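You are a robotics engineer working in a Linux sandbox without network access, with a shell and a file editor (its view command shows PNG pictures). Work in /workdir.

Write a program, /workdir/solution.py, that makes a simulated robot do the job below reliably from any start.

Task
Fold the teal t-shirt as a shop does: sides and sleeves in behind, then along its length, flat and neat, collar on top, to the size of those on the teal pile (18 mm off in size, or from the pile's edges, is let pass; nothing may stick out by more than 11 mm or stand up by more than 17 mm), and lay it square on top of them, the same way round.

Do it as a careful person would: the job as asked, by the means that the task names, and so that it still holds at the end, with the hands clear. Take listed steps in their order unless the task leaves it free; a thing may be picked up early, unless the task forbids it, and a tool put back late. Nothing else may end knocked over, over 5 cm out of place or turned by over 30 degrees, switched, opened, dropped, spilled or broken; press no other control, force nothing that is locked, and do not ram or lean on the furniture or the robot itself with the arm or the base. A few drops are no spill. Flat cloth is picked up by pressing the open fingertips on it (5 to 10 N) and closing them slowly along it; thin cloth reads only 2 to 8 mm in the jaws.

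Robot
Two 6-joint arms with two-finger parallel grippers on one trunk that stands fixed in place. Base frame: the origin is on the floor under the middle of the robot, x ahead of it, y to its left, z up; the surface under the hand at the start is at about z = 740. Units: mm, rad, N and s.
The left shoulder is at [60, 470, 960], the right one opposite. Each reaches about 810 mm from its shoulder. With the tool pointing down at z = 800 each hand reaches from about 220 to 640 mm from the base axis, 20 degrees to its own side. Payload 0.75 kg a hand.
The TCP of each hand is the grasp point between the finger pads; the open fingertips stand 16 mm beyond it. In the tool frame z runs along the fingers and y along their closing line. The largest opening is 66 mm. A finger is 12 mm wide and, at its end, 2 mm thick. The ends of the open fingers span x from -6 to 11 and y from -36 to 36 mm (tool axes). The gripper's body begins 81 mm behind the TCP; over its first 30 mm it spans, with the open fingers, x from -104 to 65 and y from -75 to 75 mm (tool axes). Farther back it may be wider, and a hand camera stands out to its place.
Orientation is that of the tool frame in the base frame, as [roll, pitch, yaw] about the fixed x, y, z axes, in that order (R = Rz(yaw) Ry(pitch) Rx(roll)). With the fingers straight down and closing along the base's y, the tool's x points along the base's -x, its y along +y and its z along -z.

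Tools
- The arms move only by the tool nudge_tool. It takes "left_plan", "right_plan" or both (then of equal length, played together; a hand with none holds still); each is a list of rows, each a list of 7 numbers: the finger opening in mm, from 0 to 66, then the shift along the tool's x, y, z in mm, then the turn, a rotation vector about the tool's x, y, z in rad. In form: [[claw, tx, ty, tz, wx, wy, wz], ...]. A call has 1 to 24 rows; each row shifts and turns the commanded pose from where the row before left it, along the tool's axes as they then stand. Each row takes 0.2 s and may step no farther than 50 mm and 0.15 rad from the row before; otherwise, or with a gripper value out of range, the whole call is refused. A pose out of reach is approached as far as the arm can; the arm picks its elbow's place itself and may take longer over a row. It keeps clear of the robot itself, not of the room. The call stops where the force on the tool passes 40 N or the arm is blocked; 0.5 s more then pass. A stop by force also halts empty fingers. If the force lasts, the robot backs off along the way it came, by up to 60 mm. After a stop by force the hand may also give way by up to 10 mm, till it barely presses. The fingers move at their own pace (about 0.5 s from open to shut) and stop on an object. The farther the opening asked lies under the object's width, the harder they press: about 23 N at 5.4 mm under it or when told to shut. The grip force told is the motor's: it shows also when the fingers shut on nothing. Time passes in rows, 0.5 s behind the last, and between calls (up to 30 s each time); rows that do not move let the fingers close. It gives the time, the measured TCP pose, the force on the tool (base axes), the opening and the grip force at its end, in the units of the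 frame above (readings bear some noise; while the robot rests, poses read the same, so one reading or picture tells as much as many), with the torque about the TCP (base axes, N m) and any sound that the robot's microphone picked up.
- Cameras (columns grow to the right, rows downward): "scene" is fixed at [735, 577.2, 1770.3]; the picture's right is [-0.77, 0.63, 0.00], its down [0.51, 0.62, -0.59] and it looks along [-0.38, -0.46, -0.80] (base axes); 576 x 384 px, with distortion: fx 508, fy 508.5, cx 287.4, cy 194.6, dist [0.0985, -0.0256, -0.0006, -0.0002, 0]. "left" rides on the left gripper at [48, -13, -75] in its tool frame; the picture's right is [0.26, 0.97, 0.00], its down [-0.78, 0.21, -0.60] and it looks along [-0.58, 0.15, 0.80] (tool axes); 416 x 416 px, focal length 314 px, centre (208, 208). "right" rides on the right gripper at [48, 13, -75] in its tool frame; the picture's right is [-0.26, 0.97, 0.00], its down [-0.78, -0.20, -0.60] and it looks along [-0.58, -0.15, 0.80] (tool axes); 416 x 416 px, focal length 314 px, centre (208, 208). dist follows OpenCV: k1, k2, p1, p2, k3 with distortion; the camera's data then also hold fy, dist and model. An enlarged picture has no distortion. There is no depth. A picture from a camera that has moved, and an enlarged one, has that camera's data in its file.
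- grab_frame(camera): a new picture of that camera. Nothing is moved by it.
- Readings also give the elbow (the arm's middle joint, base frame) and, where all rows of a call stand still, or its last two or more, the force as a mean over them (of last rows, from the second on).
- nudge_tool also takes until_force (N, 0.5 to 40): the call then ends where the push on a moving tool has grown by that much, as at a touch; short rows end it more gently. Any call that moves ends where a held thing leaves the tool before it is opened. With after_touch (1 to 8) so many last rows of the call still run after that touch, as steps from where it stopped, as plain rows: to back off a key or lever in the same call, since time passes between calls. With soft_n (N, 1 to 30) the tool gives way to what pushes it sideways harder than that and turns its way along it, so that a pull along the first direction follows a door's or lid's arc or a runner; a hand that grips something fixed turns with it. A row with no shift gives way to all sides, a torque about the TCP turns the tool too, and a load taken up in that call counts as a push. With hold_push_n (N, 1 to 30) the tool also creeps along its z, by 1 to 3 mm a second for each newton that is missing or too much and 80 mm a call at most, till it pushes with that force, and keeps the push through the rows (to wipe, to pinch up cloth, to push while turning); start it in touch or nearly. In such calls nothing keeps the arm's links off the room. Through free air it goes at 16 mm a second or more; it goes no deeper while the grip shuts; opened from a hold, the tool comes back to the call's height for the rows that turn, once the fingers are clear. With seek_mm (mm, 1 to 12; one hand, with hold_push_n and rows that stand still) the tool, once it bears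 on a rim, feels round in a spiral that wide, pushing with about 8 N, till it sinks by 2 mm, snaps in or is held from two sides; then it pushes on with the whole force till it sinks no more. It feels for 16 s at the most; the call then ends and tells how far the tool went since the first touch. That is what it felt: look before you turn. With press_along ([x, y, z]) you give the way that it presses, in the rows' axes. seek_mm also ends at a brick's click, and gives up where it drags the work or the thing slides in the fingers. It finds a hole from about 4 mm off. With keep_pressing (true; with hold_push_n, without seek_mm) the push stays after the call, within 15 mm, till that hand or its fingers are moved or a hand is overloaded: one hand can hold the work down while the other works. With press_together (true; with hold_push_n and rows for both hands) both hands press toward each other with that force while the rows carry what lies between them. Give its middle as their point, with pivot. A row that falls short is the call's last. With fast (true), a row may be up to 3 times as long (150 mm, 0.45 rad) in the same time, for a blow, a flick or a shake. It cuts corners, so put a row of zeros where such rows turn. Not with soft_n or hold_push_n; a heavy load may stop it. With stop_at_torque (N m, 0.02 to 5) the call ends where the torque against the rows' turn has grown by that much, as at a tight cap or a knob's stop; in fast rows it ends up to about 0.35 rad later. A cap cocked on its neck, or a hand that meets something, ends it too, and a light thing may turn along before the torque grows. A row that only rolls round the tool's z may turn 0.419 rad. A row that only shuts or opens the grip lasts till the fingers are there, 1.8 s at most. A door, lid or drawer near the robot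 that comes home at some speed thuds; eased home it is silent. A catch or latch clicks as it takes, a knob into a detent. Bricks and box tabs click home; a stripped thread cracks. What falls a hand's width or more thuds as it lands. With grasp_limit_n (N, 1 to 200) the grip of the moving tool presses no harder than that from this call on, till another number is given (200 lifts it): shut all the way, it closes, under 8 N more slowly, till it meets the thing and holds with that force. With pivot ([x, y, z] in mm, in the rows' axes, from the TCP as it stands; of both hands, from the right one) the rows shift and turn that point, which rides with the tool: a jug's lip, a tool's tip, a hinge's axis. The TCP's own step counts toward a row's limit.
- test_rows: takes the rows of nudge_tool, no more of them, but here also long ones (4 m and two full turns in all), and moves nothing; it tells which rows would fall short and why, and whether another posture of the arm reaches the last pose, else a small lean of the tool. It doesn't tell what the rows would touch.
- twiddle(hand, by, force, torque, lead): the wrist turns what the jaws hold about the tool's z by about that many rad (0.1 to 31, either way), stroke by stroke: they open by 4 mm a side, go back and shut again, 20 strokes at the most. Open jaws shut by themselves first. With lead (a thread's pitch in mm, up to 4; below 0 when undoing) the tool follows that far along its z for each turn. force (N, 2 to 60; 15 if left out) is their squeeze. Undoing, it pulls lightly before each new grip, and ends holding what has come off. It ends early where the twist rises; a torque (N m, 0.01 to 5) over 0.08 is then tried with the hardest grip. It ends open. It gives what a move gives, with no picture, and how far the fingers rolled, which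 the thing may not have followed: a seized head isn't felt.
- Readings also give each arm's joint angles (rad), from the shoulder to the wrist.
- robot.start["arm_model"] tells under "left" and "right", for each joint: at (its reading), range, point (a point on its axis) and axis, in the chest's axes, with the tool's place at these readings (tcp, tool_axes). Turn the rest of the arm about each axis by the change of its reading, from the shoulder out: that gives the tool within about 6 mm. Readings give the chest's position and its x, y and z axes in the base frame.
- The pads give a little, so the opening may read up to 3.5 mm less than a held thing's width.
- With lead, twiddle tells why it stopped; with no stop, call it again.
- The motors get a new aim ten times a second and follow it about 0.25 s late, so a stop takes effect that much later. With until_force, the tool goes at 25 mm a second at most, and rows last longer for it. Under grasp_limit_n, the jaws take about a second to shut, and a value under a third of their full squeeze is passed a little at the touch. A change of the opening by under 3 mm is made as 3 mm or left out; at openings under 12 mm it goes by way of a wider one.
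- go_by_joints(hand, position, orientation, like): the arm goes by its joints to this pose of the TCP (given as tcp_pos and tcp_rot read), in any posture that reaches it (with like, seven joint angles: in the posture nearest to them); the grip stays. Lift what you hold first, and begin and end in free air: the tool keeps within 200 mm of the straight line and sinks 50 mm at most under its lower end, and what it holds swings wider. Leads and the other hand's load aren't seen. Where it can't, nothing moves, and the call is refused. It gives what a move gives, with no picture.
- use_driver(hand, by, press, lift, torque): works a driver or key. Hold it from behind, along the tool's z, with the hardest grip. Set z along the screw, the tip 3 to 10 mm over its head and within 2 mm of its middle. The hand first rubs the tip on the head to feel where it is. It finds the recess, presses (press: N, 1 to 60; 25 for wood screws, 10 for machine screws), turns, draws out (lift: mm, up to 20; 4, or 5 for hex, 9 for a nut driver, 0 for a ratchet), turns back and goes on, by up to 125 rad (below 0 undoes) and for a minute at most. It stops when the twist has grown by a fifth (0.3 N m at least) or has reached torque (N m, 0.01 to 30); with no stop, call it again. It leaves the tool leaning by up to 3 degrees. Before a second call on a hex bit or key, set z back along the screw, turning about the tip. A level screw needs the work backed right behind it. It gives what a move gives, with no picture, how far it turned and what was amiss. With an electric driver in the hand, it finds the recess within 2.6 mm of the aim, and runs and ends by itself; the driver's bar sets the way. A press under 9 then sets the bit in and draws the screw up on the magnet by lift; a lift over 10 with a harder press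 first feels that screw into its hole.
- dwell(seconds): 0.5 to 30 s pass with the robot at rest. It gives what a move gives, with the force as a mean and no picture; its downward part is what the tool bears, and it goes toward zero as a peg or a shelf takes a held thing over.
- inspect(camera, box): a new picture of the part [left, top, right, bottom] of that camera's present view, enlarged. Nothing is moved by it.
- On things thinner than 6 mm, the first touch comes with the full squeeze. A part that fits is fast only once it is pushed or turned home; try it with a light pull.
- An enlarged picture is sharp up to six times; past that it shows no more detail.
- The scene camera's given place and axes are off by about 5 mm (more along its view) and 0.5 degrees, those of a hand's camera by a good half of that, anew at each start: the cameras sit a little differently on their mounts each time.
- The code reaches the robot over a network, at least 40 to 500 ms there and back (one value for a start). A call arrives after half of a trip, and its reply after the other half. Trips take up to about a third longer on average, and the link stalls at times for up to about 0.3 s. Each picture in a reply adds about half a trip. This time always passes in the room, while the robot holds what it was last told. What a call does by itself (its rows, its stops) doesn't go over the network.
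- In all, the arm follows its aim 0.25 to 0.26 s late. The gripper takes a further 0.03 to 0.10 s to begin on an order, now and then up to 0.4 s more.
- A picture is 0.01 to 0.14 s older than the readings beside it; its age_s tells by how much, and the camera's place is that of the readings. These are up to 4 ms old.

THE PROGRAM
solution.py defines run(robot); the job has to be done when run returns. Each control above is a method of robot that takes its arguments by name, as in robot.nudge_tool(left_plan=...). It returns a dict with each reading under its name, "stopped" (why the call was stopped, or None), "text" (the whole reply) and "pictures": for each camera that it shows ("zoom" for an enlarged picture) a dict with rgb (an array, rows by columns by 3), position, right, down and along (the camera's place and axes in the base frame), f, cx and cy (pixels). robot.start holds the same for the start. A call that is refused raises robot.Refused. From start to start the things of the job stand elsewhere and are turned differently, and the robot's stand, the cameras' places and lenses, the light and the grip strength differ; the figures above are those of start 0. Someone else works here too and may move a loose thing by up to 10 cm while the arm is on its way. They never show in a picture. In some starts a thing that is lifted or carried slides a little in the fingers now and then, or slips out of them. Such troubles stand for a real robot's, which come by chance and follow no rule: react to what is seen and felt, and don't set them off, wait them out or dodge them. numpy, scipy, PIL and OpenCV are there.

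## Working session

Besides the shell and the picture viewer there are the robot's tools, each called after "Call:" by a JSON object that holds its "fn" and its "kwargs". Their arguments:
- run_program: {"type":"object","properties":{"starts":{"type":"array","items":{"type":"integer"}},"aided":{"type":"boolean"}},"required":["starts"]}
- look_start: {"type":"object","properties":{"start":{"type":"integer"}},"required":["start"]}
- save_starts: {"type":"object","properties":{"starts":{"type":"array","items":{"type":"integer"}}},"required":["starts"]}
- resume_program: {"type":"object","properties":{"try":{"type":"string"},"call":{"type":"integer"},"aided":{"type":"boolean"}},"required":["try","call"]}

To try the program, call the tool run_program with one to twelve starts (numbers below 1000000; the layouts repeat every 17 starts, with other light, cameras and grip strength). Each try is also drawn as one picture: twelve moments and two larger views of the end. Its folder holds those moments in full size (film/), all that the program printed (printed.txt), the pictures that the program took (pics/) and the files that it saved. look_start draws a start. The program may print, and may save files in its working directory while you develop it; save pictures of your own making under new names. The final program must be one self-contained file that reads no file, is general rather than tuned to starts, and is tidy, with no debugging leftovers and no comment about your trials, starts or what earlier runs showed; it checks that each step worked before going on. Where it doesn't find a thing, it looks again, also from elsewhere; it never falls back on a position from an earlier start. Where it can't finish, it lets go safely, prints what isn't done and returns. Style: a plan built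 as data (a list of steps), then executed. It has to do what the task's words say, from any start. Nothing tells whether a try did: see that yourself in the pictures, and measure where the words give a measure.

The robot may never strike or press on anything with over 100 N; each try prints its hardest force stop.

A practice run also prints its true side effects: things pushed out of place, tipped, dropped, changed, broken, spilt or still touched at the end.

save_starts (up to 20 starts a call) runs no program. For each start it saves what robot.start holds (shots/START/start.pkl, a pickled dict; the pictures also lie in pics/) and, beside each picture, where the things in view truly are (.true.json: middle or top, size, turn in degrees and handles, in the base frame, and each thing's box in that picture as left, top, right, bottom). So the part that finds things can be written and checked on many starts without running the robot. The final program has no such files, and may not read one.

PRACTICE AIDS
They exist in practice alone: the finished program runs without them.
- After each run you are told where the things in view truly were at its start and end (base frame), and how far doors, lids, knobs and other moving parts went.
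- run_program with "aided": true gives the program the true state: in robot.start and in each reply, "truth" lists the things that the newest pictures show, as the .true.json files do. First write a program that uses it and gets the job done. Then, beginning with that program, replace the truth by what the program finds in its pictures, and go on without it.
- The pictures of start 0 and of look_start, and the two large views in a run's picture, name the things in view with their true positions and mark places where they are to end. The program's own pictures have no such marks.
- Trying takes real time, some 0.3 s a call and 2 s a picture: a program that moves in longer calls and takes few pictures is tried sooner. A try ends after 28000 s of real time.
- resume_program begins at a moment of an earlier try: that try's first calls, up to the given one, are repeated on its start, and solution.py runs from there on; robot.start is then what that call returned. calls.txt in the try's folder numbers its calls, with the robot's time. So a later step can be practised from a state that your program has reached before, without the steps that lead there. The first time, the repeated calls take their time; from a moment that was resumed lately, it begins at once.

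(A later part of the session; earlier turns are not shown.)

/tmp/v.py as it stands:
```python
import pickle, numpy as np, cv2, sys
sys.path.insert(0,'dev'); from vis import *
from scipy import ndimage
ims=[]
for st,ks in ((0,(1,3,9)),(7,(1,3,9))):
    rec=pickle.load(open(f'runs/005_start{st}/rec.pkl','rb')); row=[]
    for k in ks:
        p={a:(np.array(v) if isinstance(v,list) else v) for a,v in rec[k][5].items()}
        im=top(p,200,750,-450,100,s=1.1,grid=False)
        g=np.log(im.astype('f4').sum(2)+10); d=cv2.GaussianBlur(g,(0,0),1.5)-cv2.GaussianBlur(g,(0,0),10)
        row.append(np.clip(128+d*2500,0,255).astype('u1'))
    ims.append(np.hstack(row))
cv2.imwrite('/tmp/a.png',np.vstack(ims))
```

View /tmp/a.png

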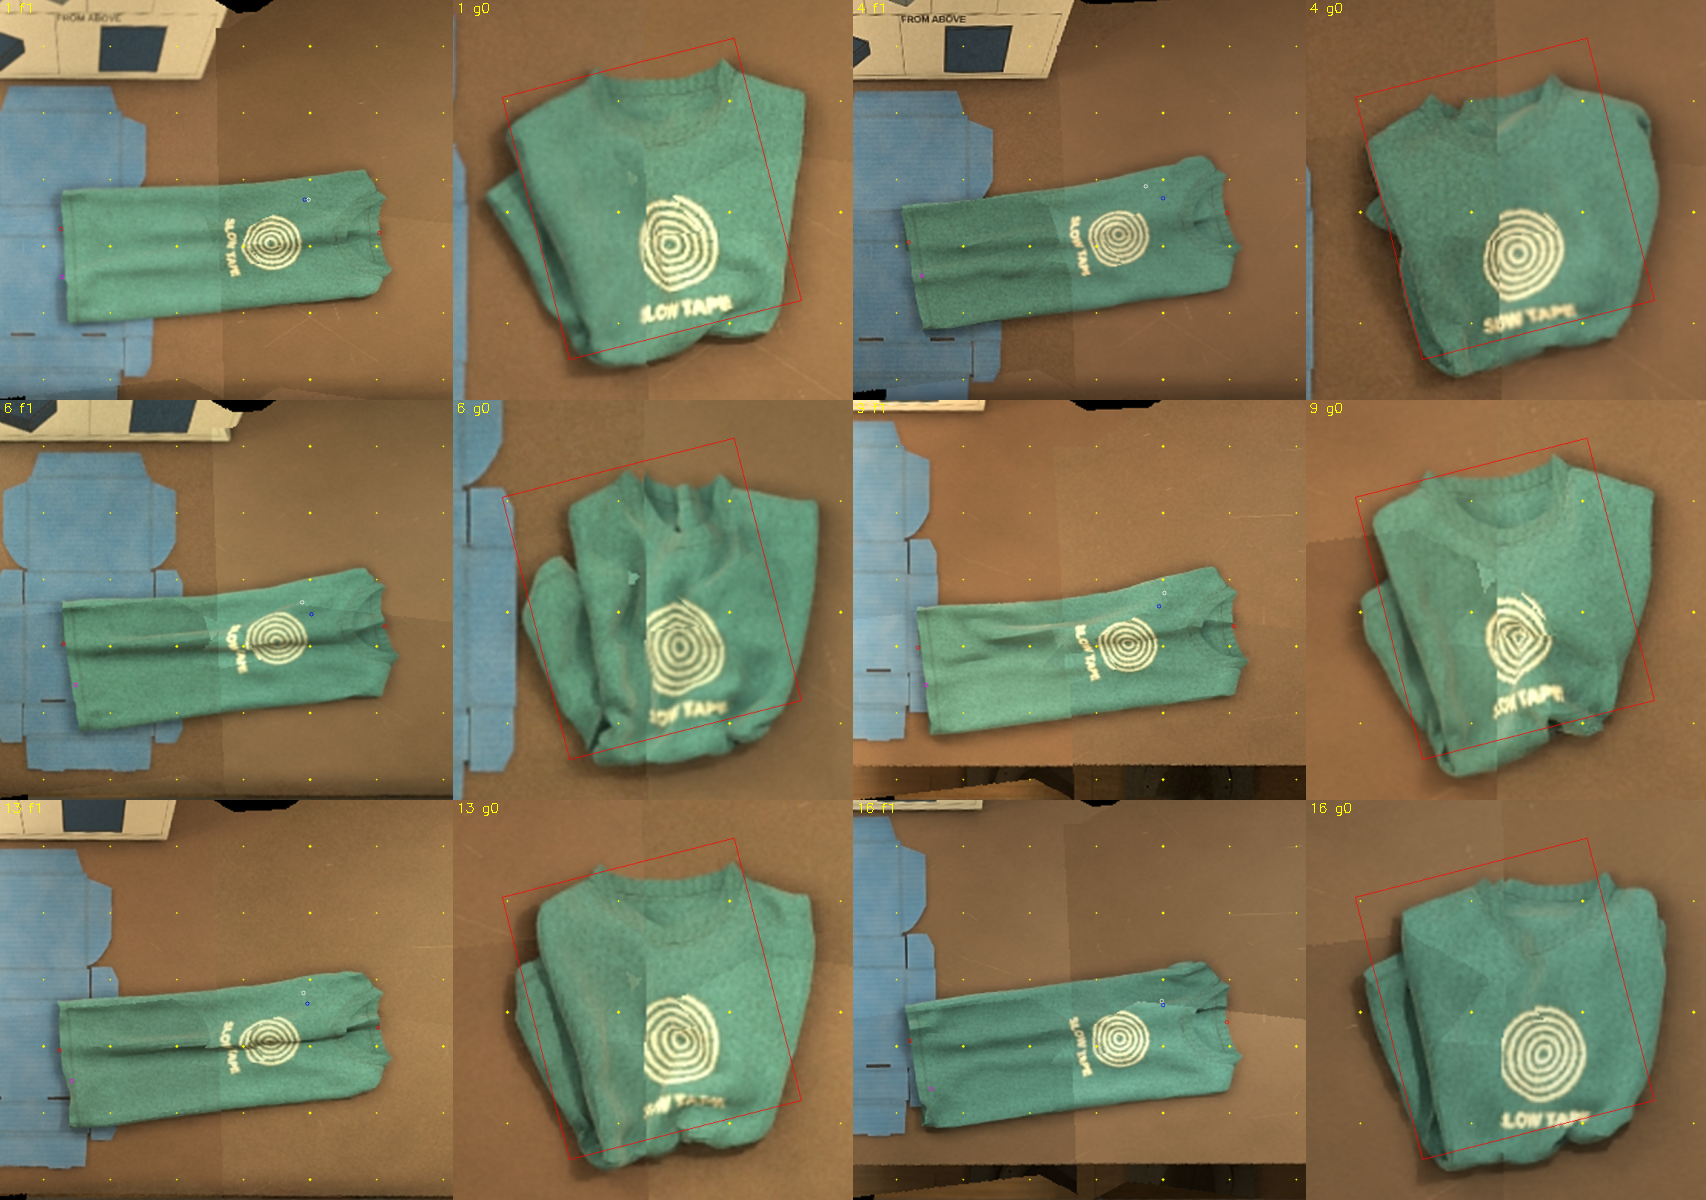

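```bash
cd /workdir; cat m3.sh; wc -l d3/*.py; cat d3/a.py
```

```text
#!/bin/bash
cd /workdir; ./mk.sh d3/a.py d3/b.py d3/dev.py d3/v.py d3/c.py d3/d.py d3/e.py
   208 d3/a.py
   240 d3/b.py
   173 d3/c.py
    93 d3/d.py
    66 d3/dev.py
   421 d3/e.py
  1205 d3/sol018.py
     4 d3/v.py
  2410 total
"""Folds the teal t-shirt as a shop does and lays it on the teal pile.

The hands spread the shirt face up, tuck each side in behind, and fold the strip along its length as they lay it
on the pile. The pile lies beyond the left hand's reach, so the right hand slides it near and back again.
"""
import numpy as np
import cv2
from scipy import ndimage, optimize
from scipy.spatial.transform import Rotation


class Trouble(Exception):
    """A step did not have its effect."""


def expect(condition, otherwise):
    if not condition:
        raise Trouble(otherwise)


# ---------------------------------------------------------------- the arms' geometry

HANDS = ('left', 'right')
SIDE = {'left': 1, 'right': -1}
OTHER = {'left': 'right', 'right': 'left'}
UP = np.array([0., 0., 1.])
TABLE, TRUNK_FRONT, TRUNK_TOP = 740., 172., 830.
SHOULDER = {'left': np.array([60., 470., 960.]), 'right': np.array([60., -470., 960.])}
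UPPER_ARM, FOREARM, WRIST, BEND = 305.85, 300., 199.7, 0.196
LIMITS = np.array([[-2.95, 2.95], [-1.7, 1.2], [0.55, 3.], [-2.3, 2.3], [0.15, 2.1], [-2.9, 2.9]])
FINGERTIP, OPEN = 16., 66.
GRIPPER_BODY = np.array([[x, s * y, z] for x, y, z in ((-104, 35, -81), (70, 35, -70), (20, 70, -81), (-20, 70, -81))
                         for s in (1, -1)], float)
CAMERA = {'left': (np.array([48., -13., -75.]), np.array([[.26, .97, 0.], [-.78, .21, -.6], [-.58, .15, .8]]).T),
          'right': (np.array([48., 13., -75.]), np.array([[-.26, .97, 0.], [-.78, -.2, -.6], [-.58, -.15, .8]]).T)}


def unit(v):
    v = np.asarray(v, float)
    return v / max(np.linalg.norm(v), 1e-9)


def way(angle):
    return np.array([np.cos(angle), np.sin(angle)])


def angle_of(v):
    return float(np.arctan2(v[1], v[0]))


def across(v):
    return np.array([-v[1], v[0]])


def wrap(angle):
    return (angle + np.pi) % (2 * np.pi) - np.pi


def spin(v, angle):
    c, s = np.cos(angle), np.sin(angle)
    return np.stack([v[..., 0] * c - v[..., 1] * s, v[..., 0] * s + v[..., 1] * c], -1)


def turn(vector):
    return Rotation.from_rotvec(vector).as_matrix()


def at(xy, height):
    return np.array([xy[0], xy[1], TABLE + height])


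def azimuth(hand, p):
    return angle_of(np.asarray(p[:2]) - SHOULDER[hand][:2])


def pose(p, lean=(0., 0.), yaw=0.):
    """A tool pose as six numbers: its place, the way its fingers lean from straight down, and its yaw."""
    return np.array([*p, *lean, yaw], float)


def shift(xy=(0., 0.), rise=0.):
    return pose([*xy, rise])


def axes(q):
    return turn([q[4], -q[3], 0.]) @ turn([0., 0., q[5]]) @ np.diag([-1., 1., -1.])


def fingertips(q):
    return q[:3] + FINGERTIP * axes(q)[:, 2]


def pose_of(hand, p, rot):
    z = rot[:, 2]
    lean = unit(z[:2]) * np.arccos(np.clip(-z[2], -1, 1))
    y = turn([lean[1], -lean[0], 0.]).T @ rot[:, 1]
    ahead = azimuth(hand, p - WRIST * z)
    return pose(p, lean, ahead + wrap(angle_of(y) - np.pi / 2 - ahead))


def joints(hand, q):
    """The arm's joint angles at a pose, or None beyond its reach."""
    rot = axes(q)
    w = q[:3] - rot[:, 2] * WRIST - SHOULDER[hand]
    d = np.linalg.norm(w)
    if not 60 < d < UPPER_ARM + FOREARM - 0.5:
        return None
    rise = np.arctan2(w[2], np.hypot(w[0], w[1]))
    upper = rise + np.arccos((UPPER_ARM ** 2 + d * d - FOREARM ** 2) / (2 * UPPER_ARM * d))
    fore = rise - np.arccos((FOREARM ** 2 + d * d - UPPER_ARM ** 2) / (2 * FOREARM * d))
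    m = (turn([0., 0., angle_of(w)]) @ turn([0., -fore, 0.])).T @ rot @ np.array([[0, 0, -1.], [0, 1, 0], [1, 0, 0]])
    wrist = np.arctan2(m[1, 0], -m[2, 0]), np.arccos(np.clip(m[0, 0], -1, 1)), np.arctan2(m[0, 1], m[0, 2])
    return np.array([angle_of(w), np.pi / 2 - upper - BEND, upper + BEND - fore, *wrist])


def tool_at(shoulder, j):
    """The TCP's place and axes at these joint angles; takes one posture or many."""
    base, upper, fore = j[..., 0], j[..., 1] + BEND, j[..., 1] + j[..., 2] - np.pi / 2
    out = UPPER_ARM * np.sin(upper) + FOREARM * np.cos(fore)
    wrist = np.stack([out * np.cos(base), out * np.sin(base), UPPER_ARM * np.cos(upper) - FOREARM * np.sin(fore)], -1)
    rot = (Rotation.from_euler('ZY', np.stack([base, fore], -1)) * Rotation.from_euler('XYX', j[..., 3:])).as_matrix()
    rot = rot @ np.array([[0, 0, 1.], [0, 1, 0], [-1, 0, 0]])
    return shoulder + wrist + WRIST * rot[..., 2], rot


def with_offsets(hand, q, offsets):
    """The pose that the tool has if the joints stand off by these angles."""
    j = joints(hand, q)
    if j is None:
        return q
    moved = pose_of(hand, *tool_at(SHOULDER[hand], j + offsets))
    moved[5] = q[5] + wrap(moved[5] - q[5])
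    return moved


def reaches(hand, q):
    """Whether the arm gets to a pose within its joints' ranges and with the gripper clear of the trunk."""
    j, body = joints(hand, q), q[:3] + GRIPPER_BODY @ axes(q).T
    room = np.hypot(np.maximum(body[:, 0] - TRUNK_FRONT, 0), np.maximum(body[:, 2] - TRUNK_TOP, 0)).min()
    return j is not None and (LIMITS[:, 0] < j).all() and (j < LIMITS[:, 1]).all() and room > 12


def leaning_out(hand, xy, posed):
    """The first pose that the arm reaches as the lean that is added to it grows outward."""
    outward = way(azimuth(hand, xy))
    for extra in np.arange(0., 2.2, 0.02):
        q = posed(extra * outward)
        j = joints(hand, q)
        if j is not None and j[1] < LIMITS[1, 1] and j[2] > LIMITS[2, 0] and j[4] < LIMITS[4, 1]:
            return q
    return posed(0. * outward)


def within_reach(hand, q):
    return leaning_out(hand, q, lambda extra: pose(q[:3], q[3:5] + extra, q[5]))


def tipped(xy, height, yaw, lean):
    """The pose with the fingertips at this place."""
    q = pose(at(xy, height), lean, yaw)
    return q - pose(FINGERTIP * axes(q)[:, 2])


def fingers_at(hand, xy, height, yaw, lean=(0., 0.)):
    """The pose with the fingertips at this place, leaning outward as far as the arm needs."""
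    return leaning_out(hand, xy, lambda extra: tipped(xy, height, yaw, lean + extra))


def aloft(hand, p, yaw=None):
    """An easy pose for the hand at a place in free air."""
    ahead = azimuth(hand, p)
    return pose(p, 0.4 * way(ahead), ahead if yaw is None else yaw)


def parked(hand):
    return aloft(hand, [360, SIDE[hand] * 330, 1060])


def looking(hand, eye, target, down=None):
    """The pose that puts a hand's camera at eye, looking at a place on the table, the picture's bottom toward down."""
    eye = np.asarray(eye, float)
    along = unit(at(target, 0) - eye)
    down = np.append(way(SIDE[hand] * np.pi / 2 if down is None else down), 0.)
    down = unit(down - along * (down @ along))
    u, _, v = np.linalg.svd(CAMERA[hand][1])
    rot = np.column_stack([np.cross(down, along), down, along]) @ (u @ v).T
    return pose_of(hand, eye - rot @ CAMERA[hand][0], rot)


def looking_down(hand, xy):
    """The pose with the camera straight over a place, which then shows between the fingers."""
    ahead = azimuth(hand, xy)
    return looking(hand, [*xy, 1270.], xy + 135 * way(ahead), ahead + np.pi)


def pinch_pose(hand, xy, yaws, height=0., least_lean=0., most_turn=1.3):
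    """Level fingertips at xy, as near to one of the yaws and as upright as reach allows; None if there is no such pose."""
    ahead = azimuth(hand, xy)
    for off in (o for o in (0, .1, -.1, .2, -.2, .3, -.3, .45, -.45, .6, -.6, .9, -.9, 1.2, -1.2) if abs(o) <= most_turn):
        for tilt in np.arange(least_lean, 0.9, 0.05):
            for yaw in (ahead + wrap(y + off - ahead) for y in yaws):
                for lean in (tilt, -tilt) if tilt < 0.56 and not least_lean else (tilt,):
                    q = tipped(xy, height, yaw, lean * way(yaw))
                    if reaches(hand, q + shift(rise=60)) and reaches(hand, q + shift(rise=-15)):
                        return q
    return None
```

```bash
cd /workdir; cat d3/b.py
```

```text
# ---------------------------------------------------------------- seeing

CELL = 2.
CORNER = np.array([100., -900.])
MAP_SHAPE = (420, 760)
FINGER_OUTLINES = ([(0, 95), (126, 92), (126, 156), (0, 382)], [(308, 141), (416, 204), (416, 416), (328, 416), (285, 190)])
TABLE_TINT = np.array([0.35, -0.4])
EMBLEM_RADIUS = 42.


def place_of(cells):
    return CORNER + CELL * np.asarray(cells, float)


MAP = place_of(np.moveaxis(np.indices(MAP_SHAPE), 0, -1)).astype(np.float32)


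def disc(radius):
    size = 2 * int(round(radius / CELL)) + 1
    return cv2.getStructuringElement(cv2.MORPH_ELLIPSE, (size, size))


def grown(mask, radius):
    return cv2.dilate(mask.astype(np.uint8), disc(radius)) > 0


def shrunk(mask, radius):
    return cv2.erode(mask.astype(np.uint8), disc(radius), borderValue=0) > 0


def blurred(image, sigma, mask=None):
    if mask is None:
        return cv2.GaussianBlur(image.astype(np.float32), (0, 0), sigma)
    return blurred(image * mask, sigma) / (blurred(mask, sigma) + 1e-4)


class View:
    """A picture of a hand's camera, with its colours as red and blue against green, and its light."""

    def __init__(self, hand, picture, q):
        self.hand, self.joints, self.read_tcp = hand, joints(hand, q), q[:3]
        self.eye = np.array(picture['position'], float)
        self.rot = np.column_stack([picture[k] for k in ('right', 'down', 'along')]).astype(float)
        self.mount = axes(q).T @ (self.eye - q[:3]), axes(q).T @ self.rot
        self.focal, self.centre = float(picture['f']), np.array([picture['cx'], picture['cy']], float) - 0.5
        self.rgb = np.asarray(picture['rgb'])  # DEV
        clear = np.ones(picture['rgb'].shape[:2], np.uint8)
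        for outline in FINGER_OUTLINES:
            cv2.fillPoly(clear, [np.array(outline, np.int32)], 0)
        self.clear = clear if hand == 'left' else clear[:, ::-1].copy()
        logs = np.log(blurred(np.asarray(picture['rgb']), 0.7) + 4)
        self.colours = np.dstack([logs[..., 0] - logs[..., 1], logs[..., 2] - logs[..., 1], logs[..., 1]])
        brown = (self.clear > 0) & (np.abs(self.colours[..., :2] - TABLE_TINT).max(2) < 0.17) & (logs[..., 1] > 3.9)
        if brown.mean() > 0.08:
            self.colours[..., :2] -= (np.median(self.colours[brown, :2], axis=0) - TABLE_TINT).astype(np.float32)

    def pixels(self, xy, height=0.):
        d = (xy - self.eye[:2]).astype(np.float32) @ self.rot[:2].astype(np.float32)
        d += ((TABLE + height - self.eye[2]) * self.rot[2]).astype(np.float32)
        return np.where(d[..., 2:] > 1, d[..., :2] / np.maximum(d[..., 2:], 1) * self.focal + self.centre, -9).astype(np.float32)

    def rays(self, xy):
        pixels = self.pixels(xy)
        return np.column_stack([(pixels - self.centre) / self.focal, np.ones(len(pixels))])

    def from_above(self, height=0.):
        """Red, blue and light as maps of the plane at that height, and where the maps are filled."""
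        pixels = self.pixels(MAP, height)
        colours = cv2.remap(self.colours, pixels, None, cv2.INTER_LINEAR, borderMode=cv2.BORDER_REPLICATE)
        steep = np.linalg.norm(MAP - self.eye[:2].astype(np.float32), axis=2) < 1.5 * (self.eye[2] - TABLE - height)
        return (*cv2.split(colours), (cv2.remap(self.clear, pixels, None, cv2.INTER_NEAREST) > 0) & steep)


def is_table(red, blue):
    return (np.abs(red - TABLE_TINT[0]) < 0.13) & (np.abs(blue - TABLE_TINT[1]) < 0.2)


def is_card(red, blue, light):
    return (red < -0.05) & (blue > -0.06) & (light > 4.2)


def is_teal(red, blue):
    return (red < 0.05) & (blue < -0.1 - 0.4 * np.maximum(red + 0.15, 0)) & (blue > -0.6)


def marks_of(view):
    """Scratches on the table and creases in flat card as a map, and the cells where they stand out."""
    red, blue, light, seen = view.from_above()
    fine = light - 3.2 - cv2.medianBlur(np.clip(light * 100 - 320, 0, 255).astype(np.uint8), 11).astype(np.float32) / 100
    marks = np.zeros(MAP_SHAPE, np.float32)
    for flat, sign in ((is_table(red, blue), 1), (is_card(red, blue, light), -1)):
        flat = shrunk(grown(flat & seen, 4), 12)
        if flat.sum() > 500:
            relief = (fine - blurred(fine, 5, flat)) * sign
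            marks += np.clip(relief / (1.48 * np.median(np.abs(relief[flat]))) - 1, 0, 7) * flat
    strength = cv2.cornerMinEigenVal(marks, 5)
    cells = np.argwhere((strength == cv2.dilate(strength, disc(14))) & (strength > 0.15))
    return marks, cells[np.argsort(-strength[tuple(cells.T)])[:50]], seen


def matches(a, b, reach, half=12):
    """Pairs of places on the maps of two views that show the same marks."""
    span, found = half + int(reach / CELL), []
    wide_a, wide_b = np.pad(a[0], span), np.pad(b[0], span)
    for i, j in a[1][b[2][tuple(a[1].T)]]:
        patch = wide_a[i + span - half:i + span + half + 1, j + span - half:j + span + half + 1]
        window = wide_b[i:i + 2 * span + 1, j:j + 2 * span + 1]
        energy = cv2.boxFilter(window ** 2, -1, patch.shape, normalize=False)[half:-half, half:-half]
        score = cv2.matchTemplate(window, patch, cv2.TM_CCORR) / np.sqrt((energy + 20) * ((patch ** 2).sum() + 20))
        u, v = np.unravel_index(score.argmax(), score.shape)
        if score[u, v] > 0.5 and 0 < min(u, v) and max(u, v) < len(score) - 1:
            peak = [(s[0] - s[2]) / (2 * (s[0] - 2 * s[1] + s[2]) - 1e-9) for s in (score[u - 1:u + 2, v], score[u, v - 1:v + 2])]
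            found.append([i, j, i + u + peak[0] + half - span, j + v + peak[1] + half - span])
    found = np.array(found, np.float32).reshape(-1, 2, 2)
    if len(found) >= 5:
        fit, good = cv2.estimateAffine2D(found[:, 0].copy(), found[:, 1].copy(), ransacReprojThreshold=2.2)
        if fit is not None and good.sum() >= 5 and np.abs(fit[:, :2] - np.eye(2)).max() < 0.25:
            return place_of(found[good[:, 0] > 0])
    return found[:0]


class Calibration:
    """Each arm's joint offsets and camera mount, found from marks that several views have in common."""
    SPREAD = np.array([*np.radians([1., .6, .6, 3., 2., 2., .3, .3, .3]), 2., 2., 2.])

    def __init__(self):
        self.values = np.zeros((2, 12))

    def offsets(self, hand):
        return (self.values[HANDS.index(hand)] * self.SPREAD)[:6]

    def cameras(self, views, values):
        own = values[[HANDS.index(v.hand) for v in views]] * self.SPREAD
        tcp, rot = tool_at(np.array([SHOULDER[v.hand] for v in views]), np.array([v.joints for v in views]) + own[:, :6])
        eye = tcp + np.einsum('nij,nj->ni', rot, np.array([v.mount[0] for v in views]) + own[:, 9:])
        return tcp, eye, rot @ turn(own[:, 6:9]) @ np.array([v.mount[1] for v in views])

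    def correct(self, views):
        for view, _, eye, rot in zip(views, *self.cameras(views, self.values)):
            view.eye, view.rot = eye, rot

    def fit(self, views, reach):
        """Refines the values and returns, for each hand, how many marks agree with them."""
        marks, owners, rays = [marks_of(v) for v in views], [], []
        for a in range(len(views)):
            for b in range(a):
                found = matches(marks[a], marks[b], reach)
                owners += [(a, b)] * len(found)
                rays += list(zip(views[a].rays(found[:, 0]), views[b].rays(found[:, 1])))
        if not owners:
            return dict.fromkeys(HANDS, 0)
        owners, rays, read = np.array(owners), np.array(rays), np.array([v.read_tcp for v in views])

        def misfit(values, loose):
            tcp, eye, rot = self.cameras(views, values.reshape(2, 12))
            ray, eye = np.einsum('nkij,nkj->nki', rot[owners], rays), eye[owners]
            hit = eye[..., :2] + ray[..., :2] * (TABLE + 0.5 - eye[..., 2:]) / ray[..., 2:]
            gap = hit[:, 0] - hit[:, 1]
            gap = gap / np.sqrt(1 + np.linalg.norm(gap, axis=1, keepdims=True) / loose) / loose ** 0.5
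            return np.concatenate([gap.ravel(), values, (tcp - read).ravel() / 15])

        for loose in (6., 1.):
            result = optimize.least_squares(misfit, self.values.ravel(), args=(loose,), loss='soft_l1', max_nfev=12)
            self.values = result.x.reshape(2, 12)
        self.correct(views)
        agree = np.linalg.norm(result.fun[:2 * len(owners)].reshape(-1, 2), axis=1) < 1.3
        log('  calib', len(owners), agree.sum(), np.degrees(self.offsets('left')).round(1), np.degrees(self.offsets('right')).round(1))  # DEV
        return {h: int(np.isin(owners[agree], [k for k, v in enumerate(views) if v.hand == h]).any(1).sum()) for h in HANDS}


class Map:
    """What several views show of the plane at one height, each place taken from the steepest view."""

    def __init__(self, views, height=0.):
        self.red, blue, light, weights = (np.zeros(MAP_SHAPE, np.float32) for _ in range(4))
        for view in views:
            *layers, seen = view.from_above(height)
            off = np.linalg.norm(MAP - view.eye[:2].astype(np.float32), axis=2)
            weight = seen / (off + 0.35 * (view.eye[2] - TABLE))
            better = weight > weights
            for ours, new in zip((self.red, blue, light, weights), (*layers, weight)):
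                ours[better] = new[better]
        self.teal = grown(shrunk((weights > 0) & is_teal(self.red, blue) & (light < 5.45), 4), 4)
        self.cloth = ndimage.binary_fill_holes(shrunk(grown(self.teal, 6), 6))

    def pieces(self, without=False, least=4000.):
        """The separate pieces of teal cloth, the largest first."""
        count, labels, stats, _ = cv2.connectedComponentsWithStats((self.cloth & ~np.asarray(without)).astype(np.uint8))
        order = sorted(range(1, count), key=lambda k: -stats[k, 4])
        masks = [labels == k for k in order if stats[k, 4] * CELL ** 2 > least]
        return [Shape(mask, mask & ~self.teal) for mask in masks if np.median(self.red[mask]) < -0.12]


class Shape:
    """A piece of cloth as the map shows it."""

    def __init__(self, mask, ink):
        self.mask, self.ink, self.points = mask, ink, MAP[mask].astype(float)
        self.middle, self.area = self.points.mean(0), mask.sum() * CELL ** 2
        contours = cv2.findContours(mask.astype(np.uint8), cv2.RETR_EXTERNAL, cv2.CHAIN_APPROX_NONE)[0]
        self.outline = place_of(max(contours, key=len)[:, 0, ::-1])

    def tip(self, toward):
        """Where the cloth reaches farthest that way, and the way that it points there."""
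        reach = self.outline @ unit(toward)
        tip = self.outline[reach > reach.max() - 3].mean(0)
        tip = self.outline[np.linalg.norm(self.outline - tip, axis=1).argmin()]
        return tip, unit(tip - self.points[np.linalg.norm(self.points - tip, axis=1) < 45].mean(0))

    def span(self, origin, along, breadth=1e4):
        """From where to where the cloth lies on a line, or in a band round it."""
        offsets = self.points - origin
        lengths = (offsets @ along)[np.abs(offsets @ across(along)) < breadth]
        expect(len(lengths) > 20, 'the cloth does not lie where it was laid')
        return np.percentile(lengths, [0.2, 99.8])

    def edges(self, origin, along, stations):
        """How far the right and the left edge lie to the left of a line, at these lengths along it."""
        return np.array([self.span(origin + along * length, across(along), 4) for length in stations]).T

    def axis(self, origin, along, stations, weights=(0.5, 0.5)):
        """The line that runs with the edges: half way between them, or with other weights nearer to one."""
        for _ in range(3):
            slope, offset = np.polyfit(stations, np.array(weights) @ self.edges(origin, along, stations), 1)
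            origin, along = origin + across(along) * offset, way(angle_of(along) + np.arctan(slope))
        return origin, along

    def box(self, near_angle):
        """The least box round the cloth: its place and turn, and its size."""
        middle, size, degrees = cv2.minAreaRect(self.outline.astype(np.float32))
        quarters = np.round((near_angle - np.radians(degrees)) / (np.pi / 2))
        return np.array([*middle, np.radians(degrees) + quarters * np.pi / 2]), np.array(size[::-1] if quarters % 2 else size)

    def emblem(self):
        """The middle of the round print on the chest, or None if it does not show."""
        stamp = disc(EMBLEM_RADIUS).astype(np.float32)
        share = cv2.filter2D(self.ink.astype(np.float32), -1, stamp / stamp.sum())
        return MAP[share > share.max() - 0.04].mean(0).astype(float) if share.max() > 0.4 else None
```

```bash
cd /workdir; cat d3/c.py d3/dev.py d3/v.py
```

```text
# ---------------------------------------------------------------- moving

CLOSING = (1, 1, 1, 0.7, 0.35, 0)
STRIDE = np.array([50, 50, 50, 0.22, 0.22, 0.1])


def twist(a, b):
    return 20 * Rotation.from_matrix(axes(a).T @ axes(a + (b - a) / 20)).magnitude()


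def apart(a, b):
    return np.linalg.norm((a - b)[:3]) + 200 * Rotation.from_matrix(axes(a).T @ axes(b)).magnitude()


def rows_needed(legs, step, angle):
    return 1 + int(max(max(np.linalg.norm((b - a)[:3]) / step, twist(a, b) / angle) for a, b in legs.values()))


def path(*stations):
    """Turns a list of poses for both hands into a list for each hand."""
    return {h: [station[h] for station in stations] for h in stations[0]}


class Arms:
    """Moves the hands along true poses in the base frame, and looks through their cameras."""

    def __init__(self, robot):
        self.robot, self.reading, self.calibration = robot, robot.start, Calibration()
        self.command = {h: self.read(h) for h in HANDS}
        self.gap = dict.fromkeys(HANDS, OPEN)

    def read(self, hand):
        rot = Rotation.from_euler('xyz', self.reading[hand + '_tcp_rot']).as_matrix()
        return pose_of(hand, np.array(self.reading[hand + '_tcp_pos'], float), rot)

    def where(self, hand):
        return with_offsets(hand, self.read(hand), self.calibration.offsets(hand))

    def aim(self, hand, rise=0.):
        return with_offsets(hand, self.command[hand], self.calibration.offsets(hand)) + shift(rise=rise)

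    def command_for(self, hand, q):
        return with_offsets(hand, within_reach(hand, q), -self.calibration.offsets(hand))

    def holds(self, hand, least=0.5):
        return self.gap[hand] == 0 and least < self.reading[hand + '_finger_gap'] < 22

    def view(self, hand):
        view = View(hand, self.robot.grab_frame(camera=hand)['pictures'][hand], self.read(hand))
        self.calibration.correct([view])
        lag = (self.read(hand) - self.command[hand])[:3]
        self.command[hand][:3] += lag - np.clip(lag, -10, 10)
        keep_view(view)  # DEV
        return view

    def look(self, **poses):
        self.move(gaps=dict.fromkeys(poses, OPEN), **poses)
        return [self.view(h) for h in poses]

    def play(self, tracks, **options):
        """Plays equally long lists of (commanded pose, gap), one for each hand named."""
        count, done, short = len(next(iter(tracks.values()))), 0, 0
        while done < count:
            size, plans = min(24, count - done), {}
            for hand, track in tracks.items():
                before, rows = self.command[hand], []
                for q, gap in track[done:done + size]:
                    rot = axes(before)
                    rows.append([float(v) for v in (gap, *(rot.T @ (q - before)[:3]),
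                                                    *Rotation.from_matrix(rot.T @ axes(q)).as_rotvec())])
                    before = q
                plans[hand + '_plan'] = rows
            self.reading = self.robot.nudge_tool(**plans, **options)
            off = [max(apart(self.read(h), track[done + k][0]) for h, track in tracks.items()) for k in range(size)]
            last = size - 1 if off[-1] < 60 else int(np.argmin(off))
            for hand, track in tracks.items():
                self.command[hand], self.gap[hand] = track[done + last][0].copy(), track[done + last][1]
            note_move(self, tracks, off[-1])  # DEV
            short += off[-1] >= 60
            if self.reading['stopped'] or short > 2:
                self.command.update({h: self.read(h) for h in tracks})
                raise Trouble(self.reading['stopped'] or 'a hand fell short of its aim')
            done += last + 1

    def move(self, step=45., gaps=None, rest=0, **paths):
        """Takes the hands together through lists of poses; the fingers go to gaps as they set off."""
        gaps = {h: (gaps or {}).get(h, self.gap[h]) for h in paths}
        paths = {h: [self.aim(h)] + list(np.atleast_2d(p)) for h, p in paths.items()}
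        tracks = {h: [(self.command[h], gaps[h])] for h in paths}
        for leg in range(len(next(iter(paths.values()))) - 1):
            ends = {h: (p[leg], p[leg + 1]) for h, p in paths.items()}
            count = rows_needed(ends, step, 0.125)
            for k in range(1, count + 1):
                pairs = {h: (tracks[h][-1][0], self.command_for(h, a + (b - a) * k / count)) for h, (a, b) in ends.items()}
                parts = rows_needed(pairs, 49, 0.142)
                for hand, (a, b) in pairs.items():
                    tracks[hand] += [(a + (b - a) * i / parts, gaps[hand]) for i in range(1, parts + 1)]
        self.play({h: track[1:] + track[-1:] * rest for h, track in tracks.items()})

    def carry(self, step=45., rest=0, **paths):
        """A move in which the hands that are shut must keep their cloth."""
        self.move(step, rest=rest, **paths)
        expect(all(self.holds(h) for h in HANDS if self.gap[h] == 0), 'the cloth slipped out of a hand')

    def lags(self, **goals):
        """What the soft joints leave between the hands and their goals."""
        return {h: pose(np.clip((self.aim(h) - self.where(h))[:3], -30, 30)) for h in goals}

    def settle(self, **goals):
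        self.move(**{h: goals[h] + lag for h, lag in self.lags(**goals).items()})

    def pinch(self, width, push, **poses):
        """Presses the open fingertips on the cloth under the poses and closes them along it."""
        wanted = poses  # DEV
        poses = {h: q - shift(3.5 * way(azimuth(h, q)) + 5.5 * q[3:5]) for h, q in poses.items()}
        self.move(gaps=dict.fromkeys(poses, width), **{h: [q + shift(rise=75), q + shift(rise=18)] for h, q in poses.items()})
        goals = {h: self.command[h] + pose((q - self.where(h))[:3]) + shift(rise=3) for h, q in poses.items()}
        down = unit(sum(axes(goal).T @ -UP for goal in goals.values()))
        try:
            self.play({h: [(goal, width * share) for share in CLOSING] for h, goal in goals.items()},
                      hold_push_n=push, press_along=[float(v) for v in down])
            shut = all(self.reading[h + '_finger_gap'] < 22 for h in poses)
        except Trouble:
            shut = False
        if not shut:
            log('   RECLOSE')  # DEV
            self.play({h: [(self.command[h] - shift(rise=8), 0.)] * 3 for h in poses})
        for hand in poses:
            self.command[hand][2] = self.read(hand)[2] - 10
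            log('   pinch miss', hand, (fingertips(self.where(hand)) - fingertips(wanted[hand])).round(1), 'gap', self.reading[hand + '_finger_gap'])  # DEV

    def grasp(self, width, poses, deeper, push=7., least=1.5):
        """Pinches, and again a little deeper with each hand that has got too little."""
        for _ in range(3):
            self.pinch(width, push, **poses)
            poses = {h: q + shift(deeper[h]) for h, q in poses.items() if not self.holds(h, least)}
            if not poses:
                return
        expect(all(self.holds(h) for h in poses), 'the fingers did not get the cloth')

    def release(self, hands, gap, wipe=(0., 0.), rise=130.):
        """Opens the fingers while they wipe that way, then lifts them off the cloth."""
        try:
            ends = {h: self.command_for(h, self.aim(h) + shift(wipe)) - self.command[h] for h in hands}
            self.play({h: [(self.command[h] + np.clip(ends[h], -STRIDE, STRIDE) * gone, gap * share)
                           for gone, share in ((.25, .35), (.6, .7), (.9, 1), (1, 1))] for h in hands})
        except Trouble as trouble:
            print('while letting go:', trouble)
        self.move(gaps=dict.fromkeys(hands, gap), **{h: [self.aim(h, 40), self.aim(h, rise)] for h in hands})


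class Pair:
    """Both hands with cloth between them, placed as one; the heading is the way from the right hand to the left."""

    def __init__(self, arms):
        self.start = {h: arms.where(h) for h in HANDS}
        left, right = (fingertips(self.start[h])[:2] for h in HANDS)
        self.middle, self.span = (left + right) / 2, np.linalg.norm(left - right)
        self.heading = np.pi / 2 + wrap(angle_of(left - right) - np.pi / 2)
        log('PAIR', self.middle.round(1), round(self.span, 1), round(self.heading, 3))  # DEV

    def __call__(self, middle, heading, height, forward=0., inward=(0., 0.), keep=0., slack=0.):
        """The fingers lean forward and inward by so much, and keep this share of the slant that they pinched with."""
        line, poses = way(heading), {}
        for (hand, side), toward in zip(SIDE.items(), inward):
            start = self.start[hand]
            square = np.pi * np.round((start[5] - self.heading) / np.pi)
            yaw = heading + square + keep * (start[5] - self.heading - square)
            lean = -forward * across(line) - side * toward * line + keep * spin(start[3:5], heading - self.heading)
            poses[hand] = fingers_at(hand, middle + side * line * (self.span - slack) / 2, height, yaw, lean)
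        return poses


import pickle
V={}; KEPT_VIEWS=[]; COUNT={}
def log(*a):
    with open('log.txt','a') as f:
        with np.printoptions(suppress=True,linewidth=250): print(*a,file=f)
def cell_of(xy): return (np.asarray(xy,float)-CORNER)/CELL
CENTRES=[(481,137),(368,-62),(354,35),(353,-45),(352,-45),(439,-117),(393,-25),(523,88),(456,96),(423,118),(534,77),(432,64),(552,118),(475,42),(473,42),(490,-160),(544,92)]
def layout(t): return int(np.argmin(np.linalg.norm(np.array(CENTRES)-t['centre'][:2],axis=1)))
def note_move(s,tracks,off):
    r=s.reading
    with np.printoptions(suppress=True,linewidth=250):
        log(' t',r['time_s'],r['stopped'] or '','SHORT' if off>=60 else '',*[f"| {h[0]} {s.where(h)[:3].round(0)} {s.where(h)[3:].round(2)} err {(s.read(h)-s.command[h])[:3].round(0)} F {r[h+'_ft_force']} gap {r[h+'_finger_gap']}" for h in tracks])
def keep_view(v):
    KEPT_VIEWS.append(v)
    with open('views.pkl','ab') as f: pickle.dump({k:x for k,x in v.__dict__.items() if k not in ('colours','clear')},f)
    log('  view',len(KEPT_VIEWS)-1,v.hand)
def shirt_of(r):
    for t in r.get('truth') or []:
        if t['name']=='teal t-shirt': return t
def tell(robot,cams=('right','left','scene')):
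    if 'truth' not in robot.start: return
    for c in cams:
        r=robot.grab_frame(camera=c); t=shirt_of(r)
        for u in r.get('truth') or []:
            if u['name']=='folded teal t-shirt': log('  SLAB',u['centre'],u['yaw'])
        if t: log('  TRUTH',{k:t[k] for k in t if k not in ('name','box','handles')}); return t
def draw(views,name=None,height=0.,pts=(),polys=(),box=None,zoom=1):
    out=np.zeros(MAP_SHAPE+(3,),'u1'); W=np.zeros(MAP_SHAPE)
    for v in views:
        seen=v.from_above(height)[3]; w=seen/(np.linalg.norm(MAP-v.eye[:2],axis=2)+0.35*(v.eye[2]-TABLE))
        im=cv2.remap(np.ascontiguousarray(v.rgb),v.pixels(MAP,height),None,cv2.INTER_LINEAR); b=w>W; out[b]=im[b]; W[b]=w[b]
    out=cv2.resize(out,None,fx=zoom,fy=zoom,interpolation=cv2.INTER_CUBIC)
    c=lambda p:tuple(int(round((t+.5)*zoom-.5)) for t in cell_of(p[:2])[::-1])
    for x in range(200,900,100):
        for y in range(-800,600,100): cv2.circle(out,c((x,y)),1 if y and x!=400 else 2,(255,255,0),-1)
    for k,p in enumerate(pts): cv2.circle(out,c(p),3,[(255,0,0),(255,0,255),(0,0,255),(255,255,255)][k%4],1)
    for k,P in enumerate(polys): cv2.polylines(out,[np.array([c(p) for p in P],'i4')],True,[(255,0,0),(255,0,255),(0,0,255)][k%3],1)
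    if box is not None:
        (i0,j0),(i1,j1)=(np.clip(cell_of(b),0,None).astype(int)*zoom for b in (box[:2],box[2:])); out=out[i0:i1,j0:j1]
    out=np.ascontiguousarray(out[::-1,::-1])
    if name: cv2.imwrite(name,out[...,::-1])
    return out
def numbered(name):
    COUNT[name]=COUNT.get(name,-1)+1; return name+('_%d'%COUNT[name] if COUNT[name] else '')
def record(job,views,name,middle=0.):
    t=tell(job.arms.robot,(views[-1].hand,)) if name!='m2' else None
    draw(views,numbered(name)+'.png',zoom=2,box=np.array([170,-340+middle,770,340+middle]),pts=[np.array(c[:2]) for c in t['own_corners']+[t['neck']]] if t else [])
def outline_at(p): return [p[:2]+spin(np.array(k)*[122,107.5],p[2]) for k in ((1,1),(1,-1),(-1,-1),(-1,1))]
def record_pile(job,views,size):
    log('PILE',job.pile.round(2),size.round()); tell(job.arms.robot,('right',))
    draw(views,numbered('p')+'.png',52 if job.on_pile else 36,zoom=2,box=np.array([*(job.pile[:2]-190),*(job.pile[:2]+190)]),polys=[outline_at(job.pile)])
def zoom(robot,name,p,half=(85,70)):
    c=robot.start['pictures']['scene']
    d=np.asarray(p,float)-c['position']; x,y=np.array([d@c['right'],d@c['down']])/(d@c['along'])*c['f']+[c['cx'],c['cy']]
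    x,y=np.clip(x,half[0],575-half[0]),np.clip(y,half[1],383-half[1]); r=robot.inspect(camera='scene',box=[int(x-half[0]),int(y-half[1]),int(x+half[0]),int(y+half[1])])
    cv2.imwrite(numbered(name)+'.png',r['pictures']['zoom']['rgb'][...,::-1]); t=shirt_of(r)
    if t: log('  TRUTH',name,{k:t[k] for k in t if k not in ('name','box','handles')})
def record_packet(job,views,place,top,name):
    draw(views,numbered(name)+'.png',top+14,zoom=3,box=np.array([*(place[:2]-180),*(place[:2]+180)]),polys=[outline_at(place)])
    s=min(Map(views,top+12).pieces(),key=lambda p:np.linalg.norm(p.middle-place[:2])); u=way(place[2]); e=s.emblem()
    log('PACKET',name,place.round(2),'len',s.span(place[:2],u).round(),'edges',*s.edges(place[:2],u,np.arange(-90,91,30)).round(),'emblem',None if e is None else spin(e-place[:2],-place[2]).round())
    zoom(job.arms.robot,name+'z',at(place[:2],top+20),(70,58))
def finish(job):
    log('HOME',job.home,job.pile); tell(job.arms.robot)
def choose_variant(robot):
    L=layout(shirt_of(robot.start)); V.update(variant(ORDER.index(L) if L in ORDER else 0)); log('layout',L,V)
ORDER=[0,1,2,4,5,6,7,9,11,13,15,16]
def variant(n):
    return dict(pushh=7.,pushlean=.45,sw=40.,halves=((103,103),(100,107))[n//2%2],wipe1=(14,22)[n//6],short=(3,9)[n//3%2],apex=142,lean2=(0.,-.25)[n%2],wipe2=(24,12)[n%2],
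      two=n%2==1,px=(395,412)[n%2],pa=(.2,.3)[n%2],lw=(48.,56.)[n//4%2],inset=(46,38,54)[n%3],lpush=9.,slack=1,sym=(1.,0.)[n//2%3==2],peel=120,hang=(222,236)[n//6],flean=.35,plow=(17,24)[n//2%2],lgap=44.,lwipe=20,chest=243)
```

```bash
cd /workdir; cat d3/d.py
```

```text
# ---------------------------------------------------------------- sliding the pile

PILE_HALF = np.array([120., 107.])
PILE_TOP, PILE_GYRATION = 41., 88.


def footprint(place, margin):
    """The map's cells under the pile when it has this place (x, y, turn)."""
    return (np.abs(spin(MAP - place[:2], -place[2])) < PILE_HALF + margin).all(2)


def beyond(v):
    return np.maximum(v, 0)


def grid(*ranges):
    return np.stack(np.meshgrid(*ranges, indexing='ij'), -1).reshape(-1, len(ranges))


class Push:
    """The arcs that take the pile from places to others when the right fingertips push on one of its faces."""

    def __init__(self, start, end, left_limit):
        start, end = np.broadcast_arrays(np.atleast_2d(start), np.atleast_2d(end))
        change = end - start
        turned = change[:, 2]
        self.travel = np.hypot(change[:, 0], change[:, 1]) / np.sinc(turned / 2 / np.pi) + 1e-6
        heading = np.arctan2(change[:, 1], change[:, 0]) - turned / 2 - start[:, 2]
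        face = np.round(heading / (np.pi / 2)).astype(int)
        skew, depth, breadth = heading - face * np.pi / 2, PILE_HALF[face % 2], PILE_HALF[1 - face % 2]
        ideal_spot = (-turned / self.travel * PILE_GYRATION ** 2 - depth * np.sin(skew)) / np.cos(skew)
        spot = np.clip(ideal_spot, 48 - breadth, breadth - 48)
        share = np.linspace(0, 1, 13)[:, None]
        chord = self.travel * share * np.sinc(turned * share / 2 / np.pi)
        course = start[:, 2] + heading + turned * share / 2
        self.places = start + np.stack([chord * np.cos(course), chord * np.sin(course), turned * share], -1)
        self.facing = self.places[..., 2] + face * np.pi / 2
        self.tips = self.places[..., :2] + spin(np.stack([-depth - 6, spot], -1), self.facing)
        self.cost = (0.02 * self.travel + 30 * skew ** 2 + 150 * beyond(np.abs(skew) - 0.5) + 8 * (spot / 60) ** 2
                     + 0.8 * beyond(np.abs(ideal_spot - spot) - 12) + 2 * self.clash(left_limit))

    def clash(self, left_limit):
        """By how much the hand leaves its reach, or it or the pile meets the trunk or passes the limit on the left."""
        ahead = np.stack([np.cos(self.facing), np.sin(self.facing)], -1)
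        wrist = np.linalg.norm(self.tips - 50 * ahead - SHOULDER['right'][:2], axis=-1)
        hand = (beyond(wrist - 600) + beyond(230 - wrist) + beyond(self.tips[..., 1] + 25 - left_limit)
                + beyond(TRUNK_FRONT + 70 + 90 * beyond(ahead[..., 0]) - self.tips[..., 0]))
        corners = self.places[:, :, None, :2] + spin(PILE_HALF * grid((1, -1), (1, -1)), self.places[..., 2:])
        pile = (beyond(TRUNK_FRONT + 45 - corners[..., 0]) + beyond(corners[..., 1] - left_limit)).max(2)
        return hand.max(0) + beyond(pile - pile[0]).max(0)


def off_goal(places, goal, weights):
    change = np.atleast_2d(places) - goal
    return np.linalg.norm(np.column_stack([spin(change[:, :2], -goal[2]), change[:, 2]]) * weights, axis=1)


def next_push(place, goal, weights, left_limit):
    """The best push: to a place near the goal, or to one from which a second push gets there."""
    near = goal + grid(np.arange(-24, 25, 4), np.arange(-24, 25, 4), np.arange(-.2, .21, .025))
    via = grid(np.arange(320, 581, 12), np.arange(-760, -160, 20), np.arange(-.9, .91, .1))
    second = Push(via, goal, left_limit)
    costs = np.append(0.5 * Push(place, near, left_limit).cost + 1.5 * off_goal(near, goal, weights),
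                      0.35 * Push(place, via, left_limit).cost + 0.5 * second.cost + 0.015 * second.travel + 12)
    return Push(place, np.vstack([near, via])[costs.argmin()], left_limit), costs.min()


def push_pile(arms, push):
    """Pushes low on the bottom shirt, stretch by stretch, with the height put right before each."""
    facing, tips = push.facing[:, 0], push.tips[:, 0]
    ahead = azimuth('right', tips[6])
    yaw = facing - facing[6] + ahead + wrap(facing[6] - ahead)

    def pushing(k, back=0., height=V['pushh']):
        return fingers_at('right', tips[k] - back * way(facing[k]), height, yaw[k], V['pushlean'] * way(facing[k]))

    if max(abs(yaw[k] - azimuth('right', pushing(k, 28)[:3] - WRIST * axes(pushing(k, 28))[:, 2])) for k in (0, 6, 12)) > 2.8:
        yaw -= np.pi * np.sign(yaw[6] - ahead)
    arms.move(gaps={'right': OPEN}, right=[pushing(0, 40, 170), pushing(0, 28, 24)], left=[parked('left')] * 2)
    arms.settle(right=pushing(0, 28))
    stride = 1 if push.travel[0] > 240 else 2 if push.travel[0] > 120 else 4
    stations = list(range(0, 13, stride))
    try:
        for stretch in np.array_split(stations, 1 + int(push.travel[0] / 130)):
            lag = arms.lags(right=None)['right']
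            arms.move(step=30, right=[pushing(k) + lag * [0.6, 0.6, 0.7, 0, 0, 0] for k in stretch])
        arms.settle(right=pushing(12))
    except Trouble as trouble:
        print('while sliding the pile:', trouble)
    back = -way(facing[-1])
    arms.move(right=[arms.aim('right', 4) + shift(25 * back), arms.aim('right', 140) + shift(35 * back)])
```

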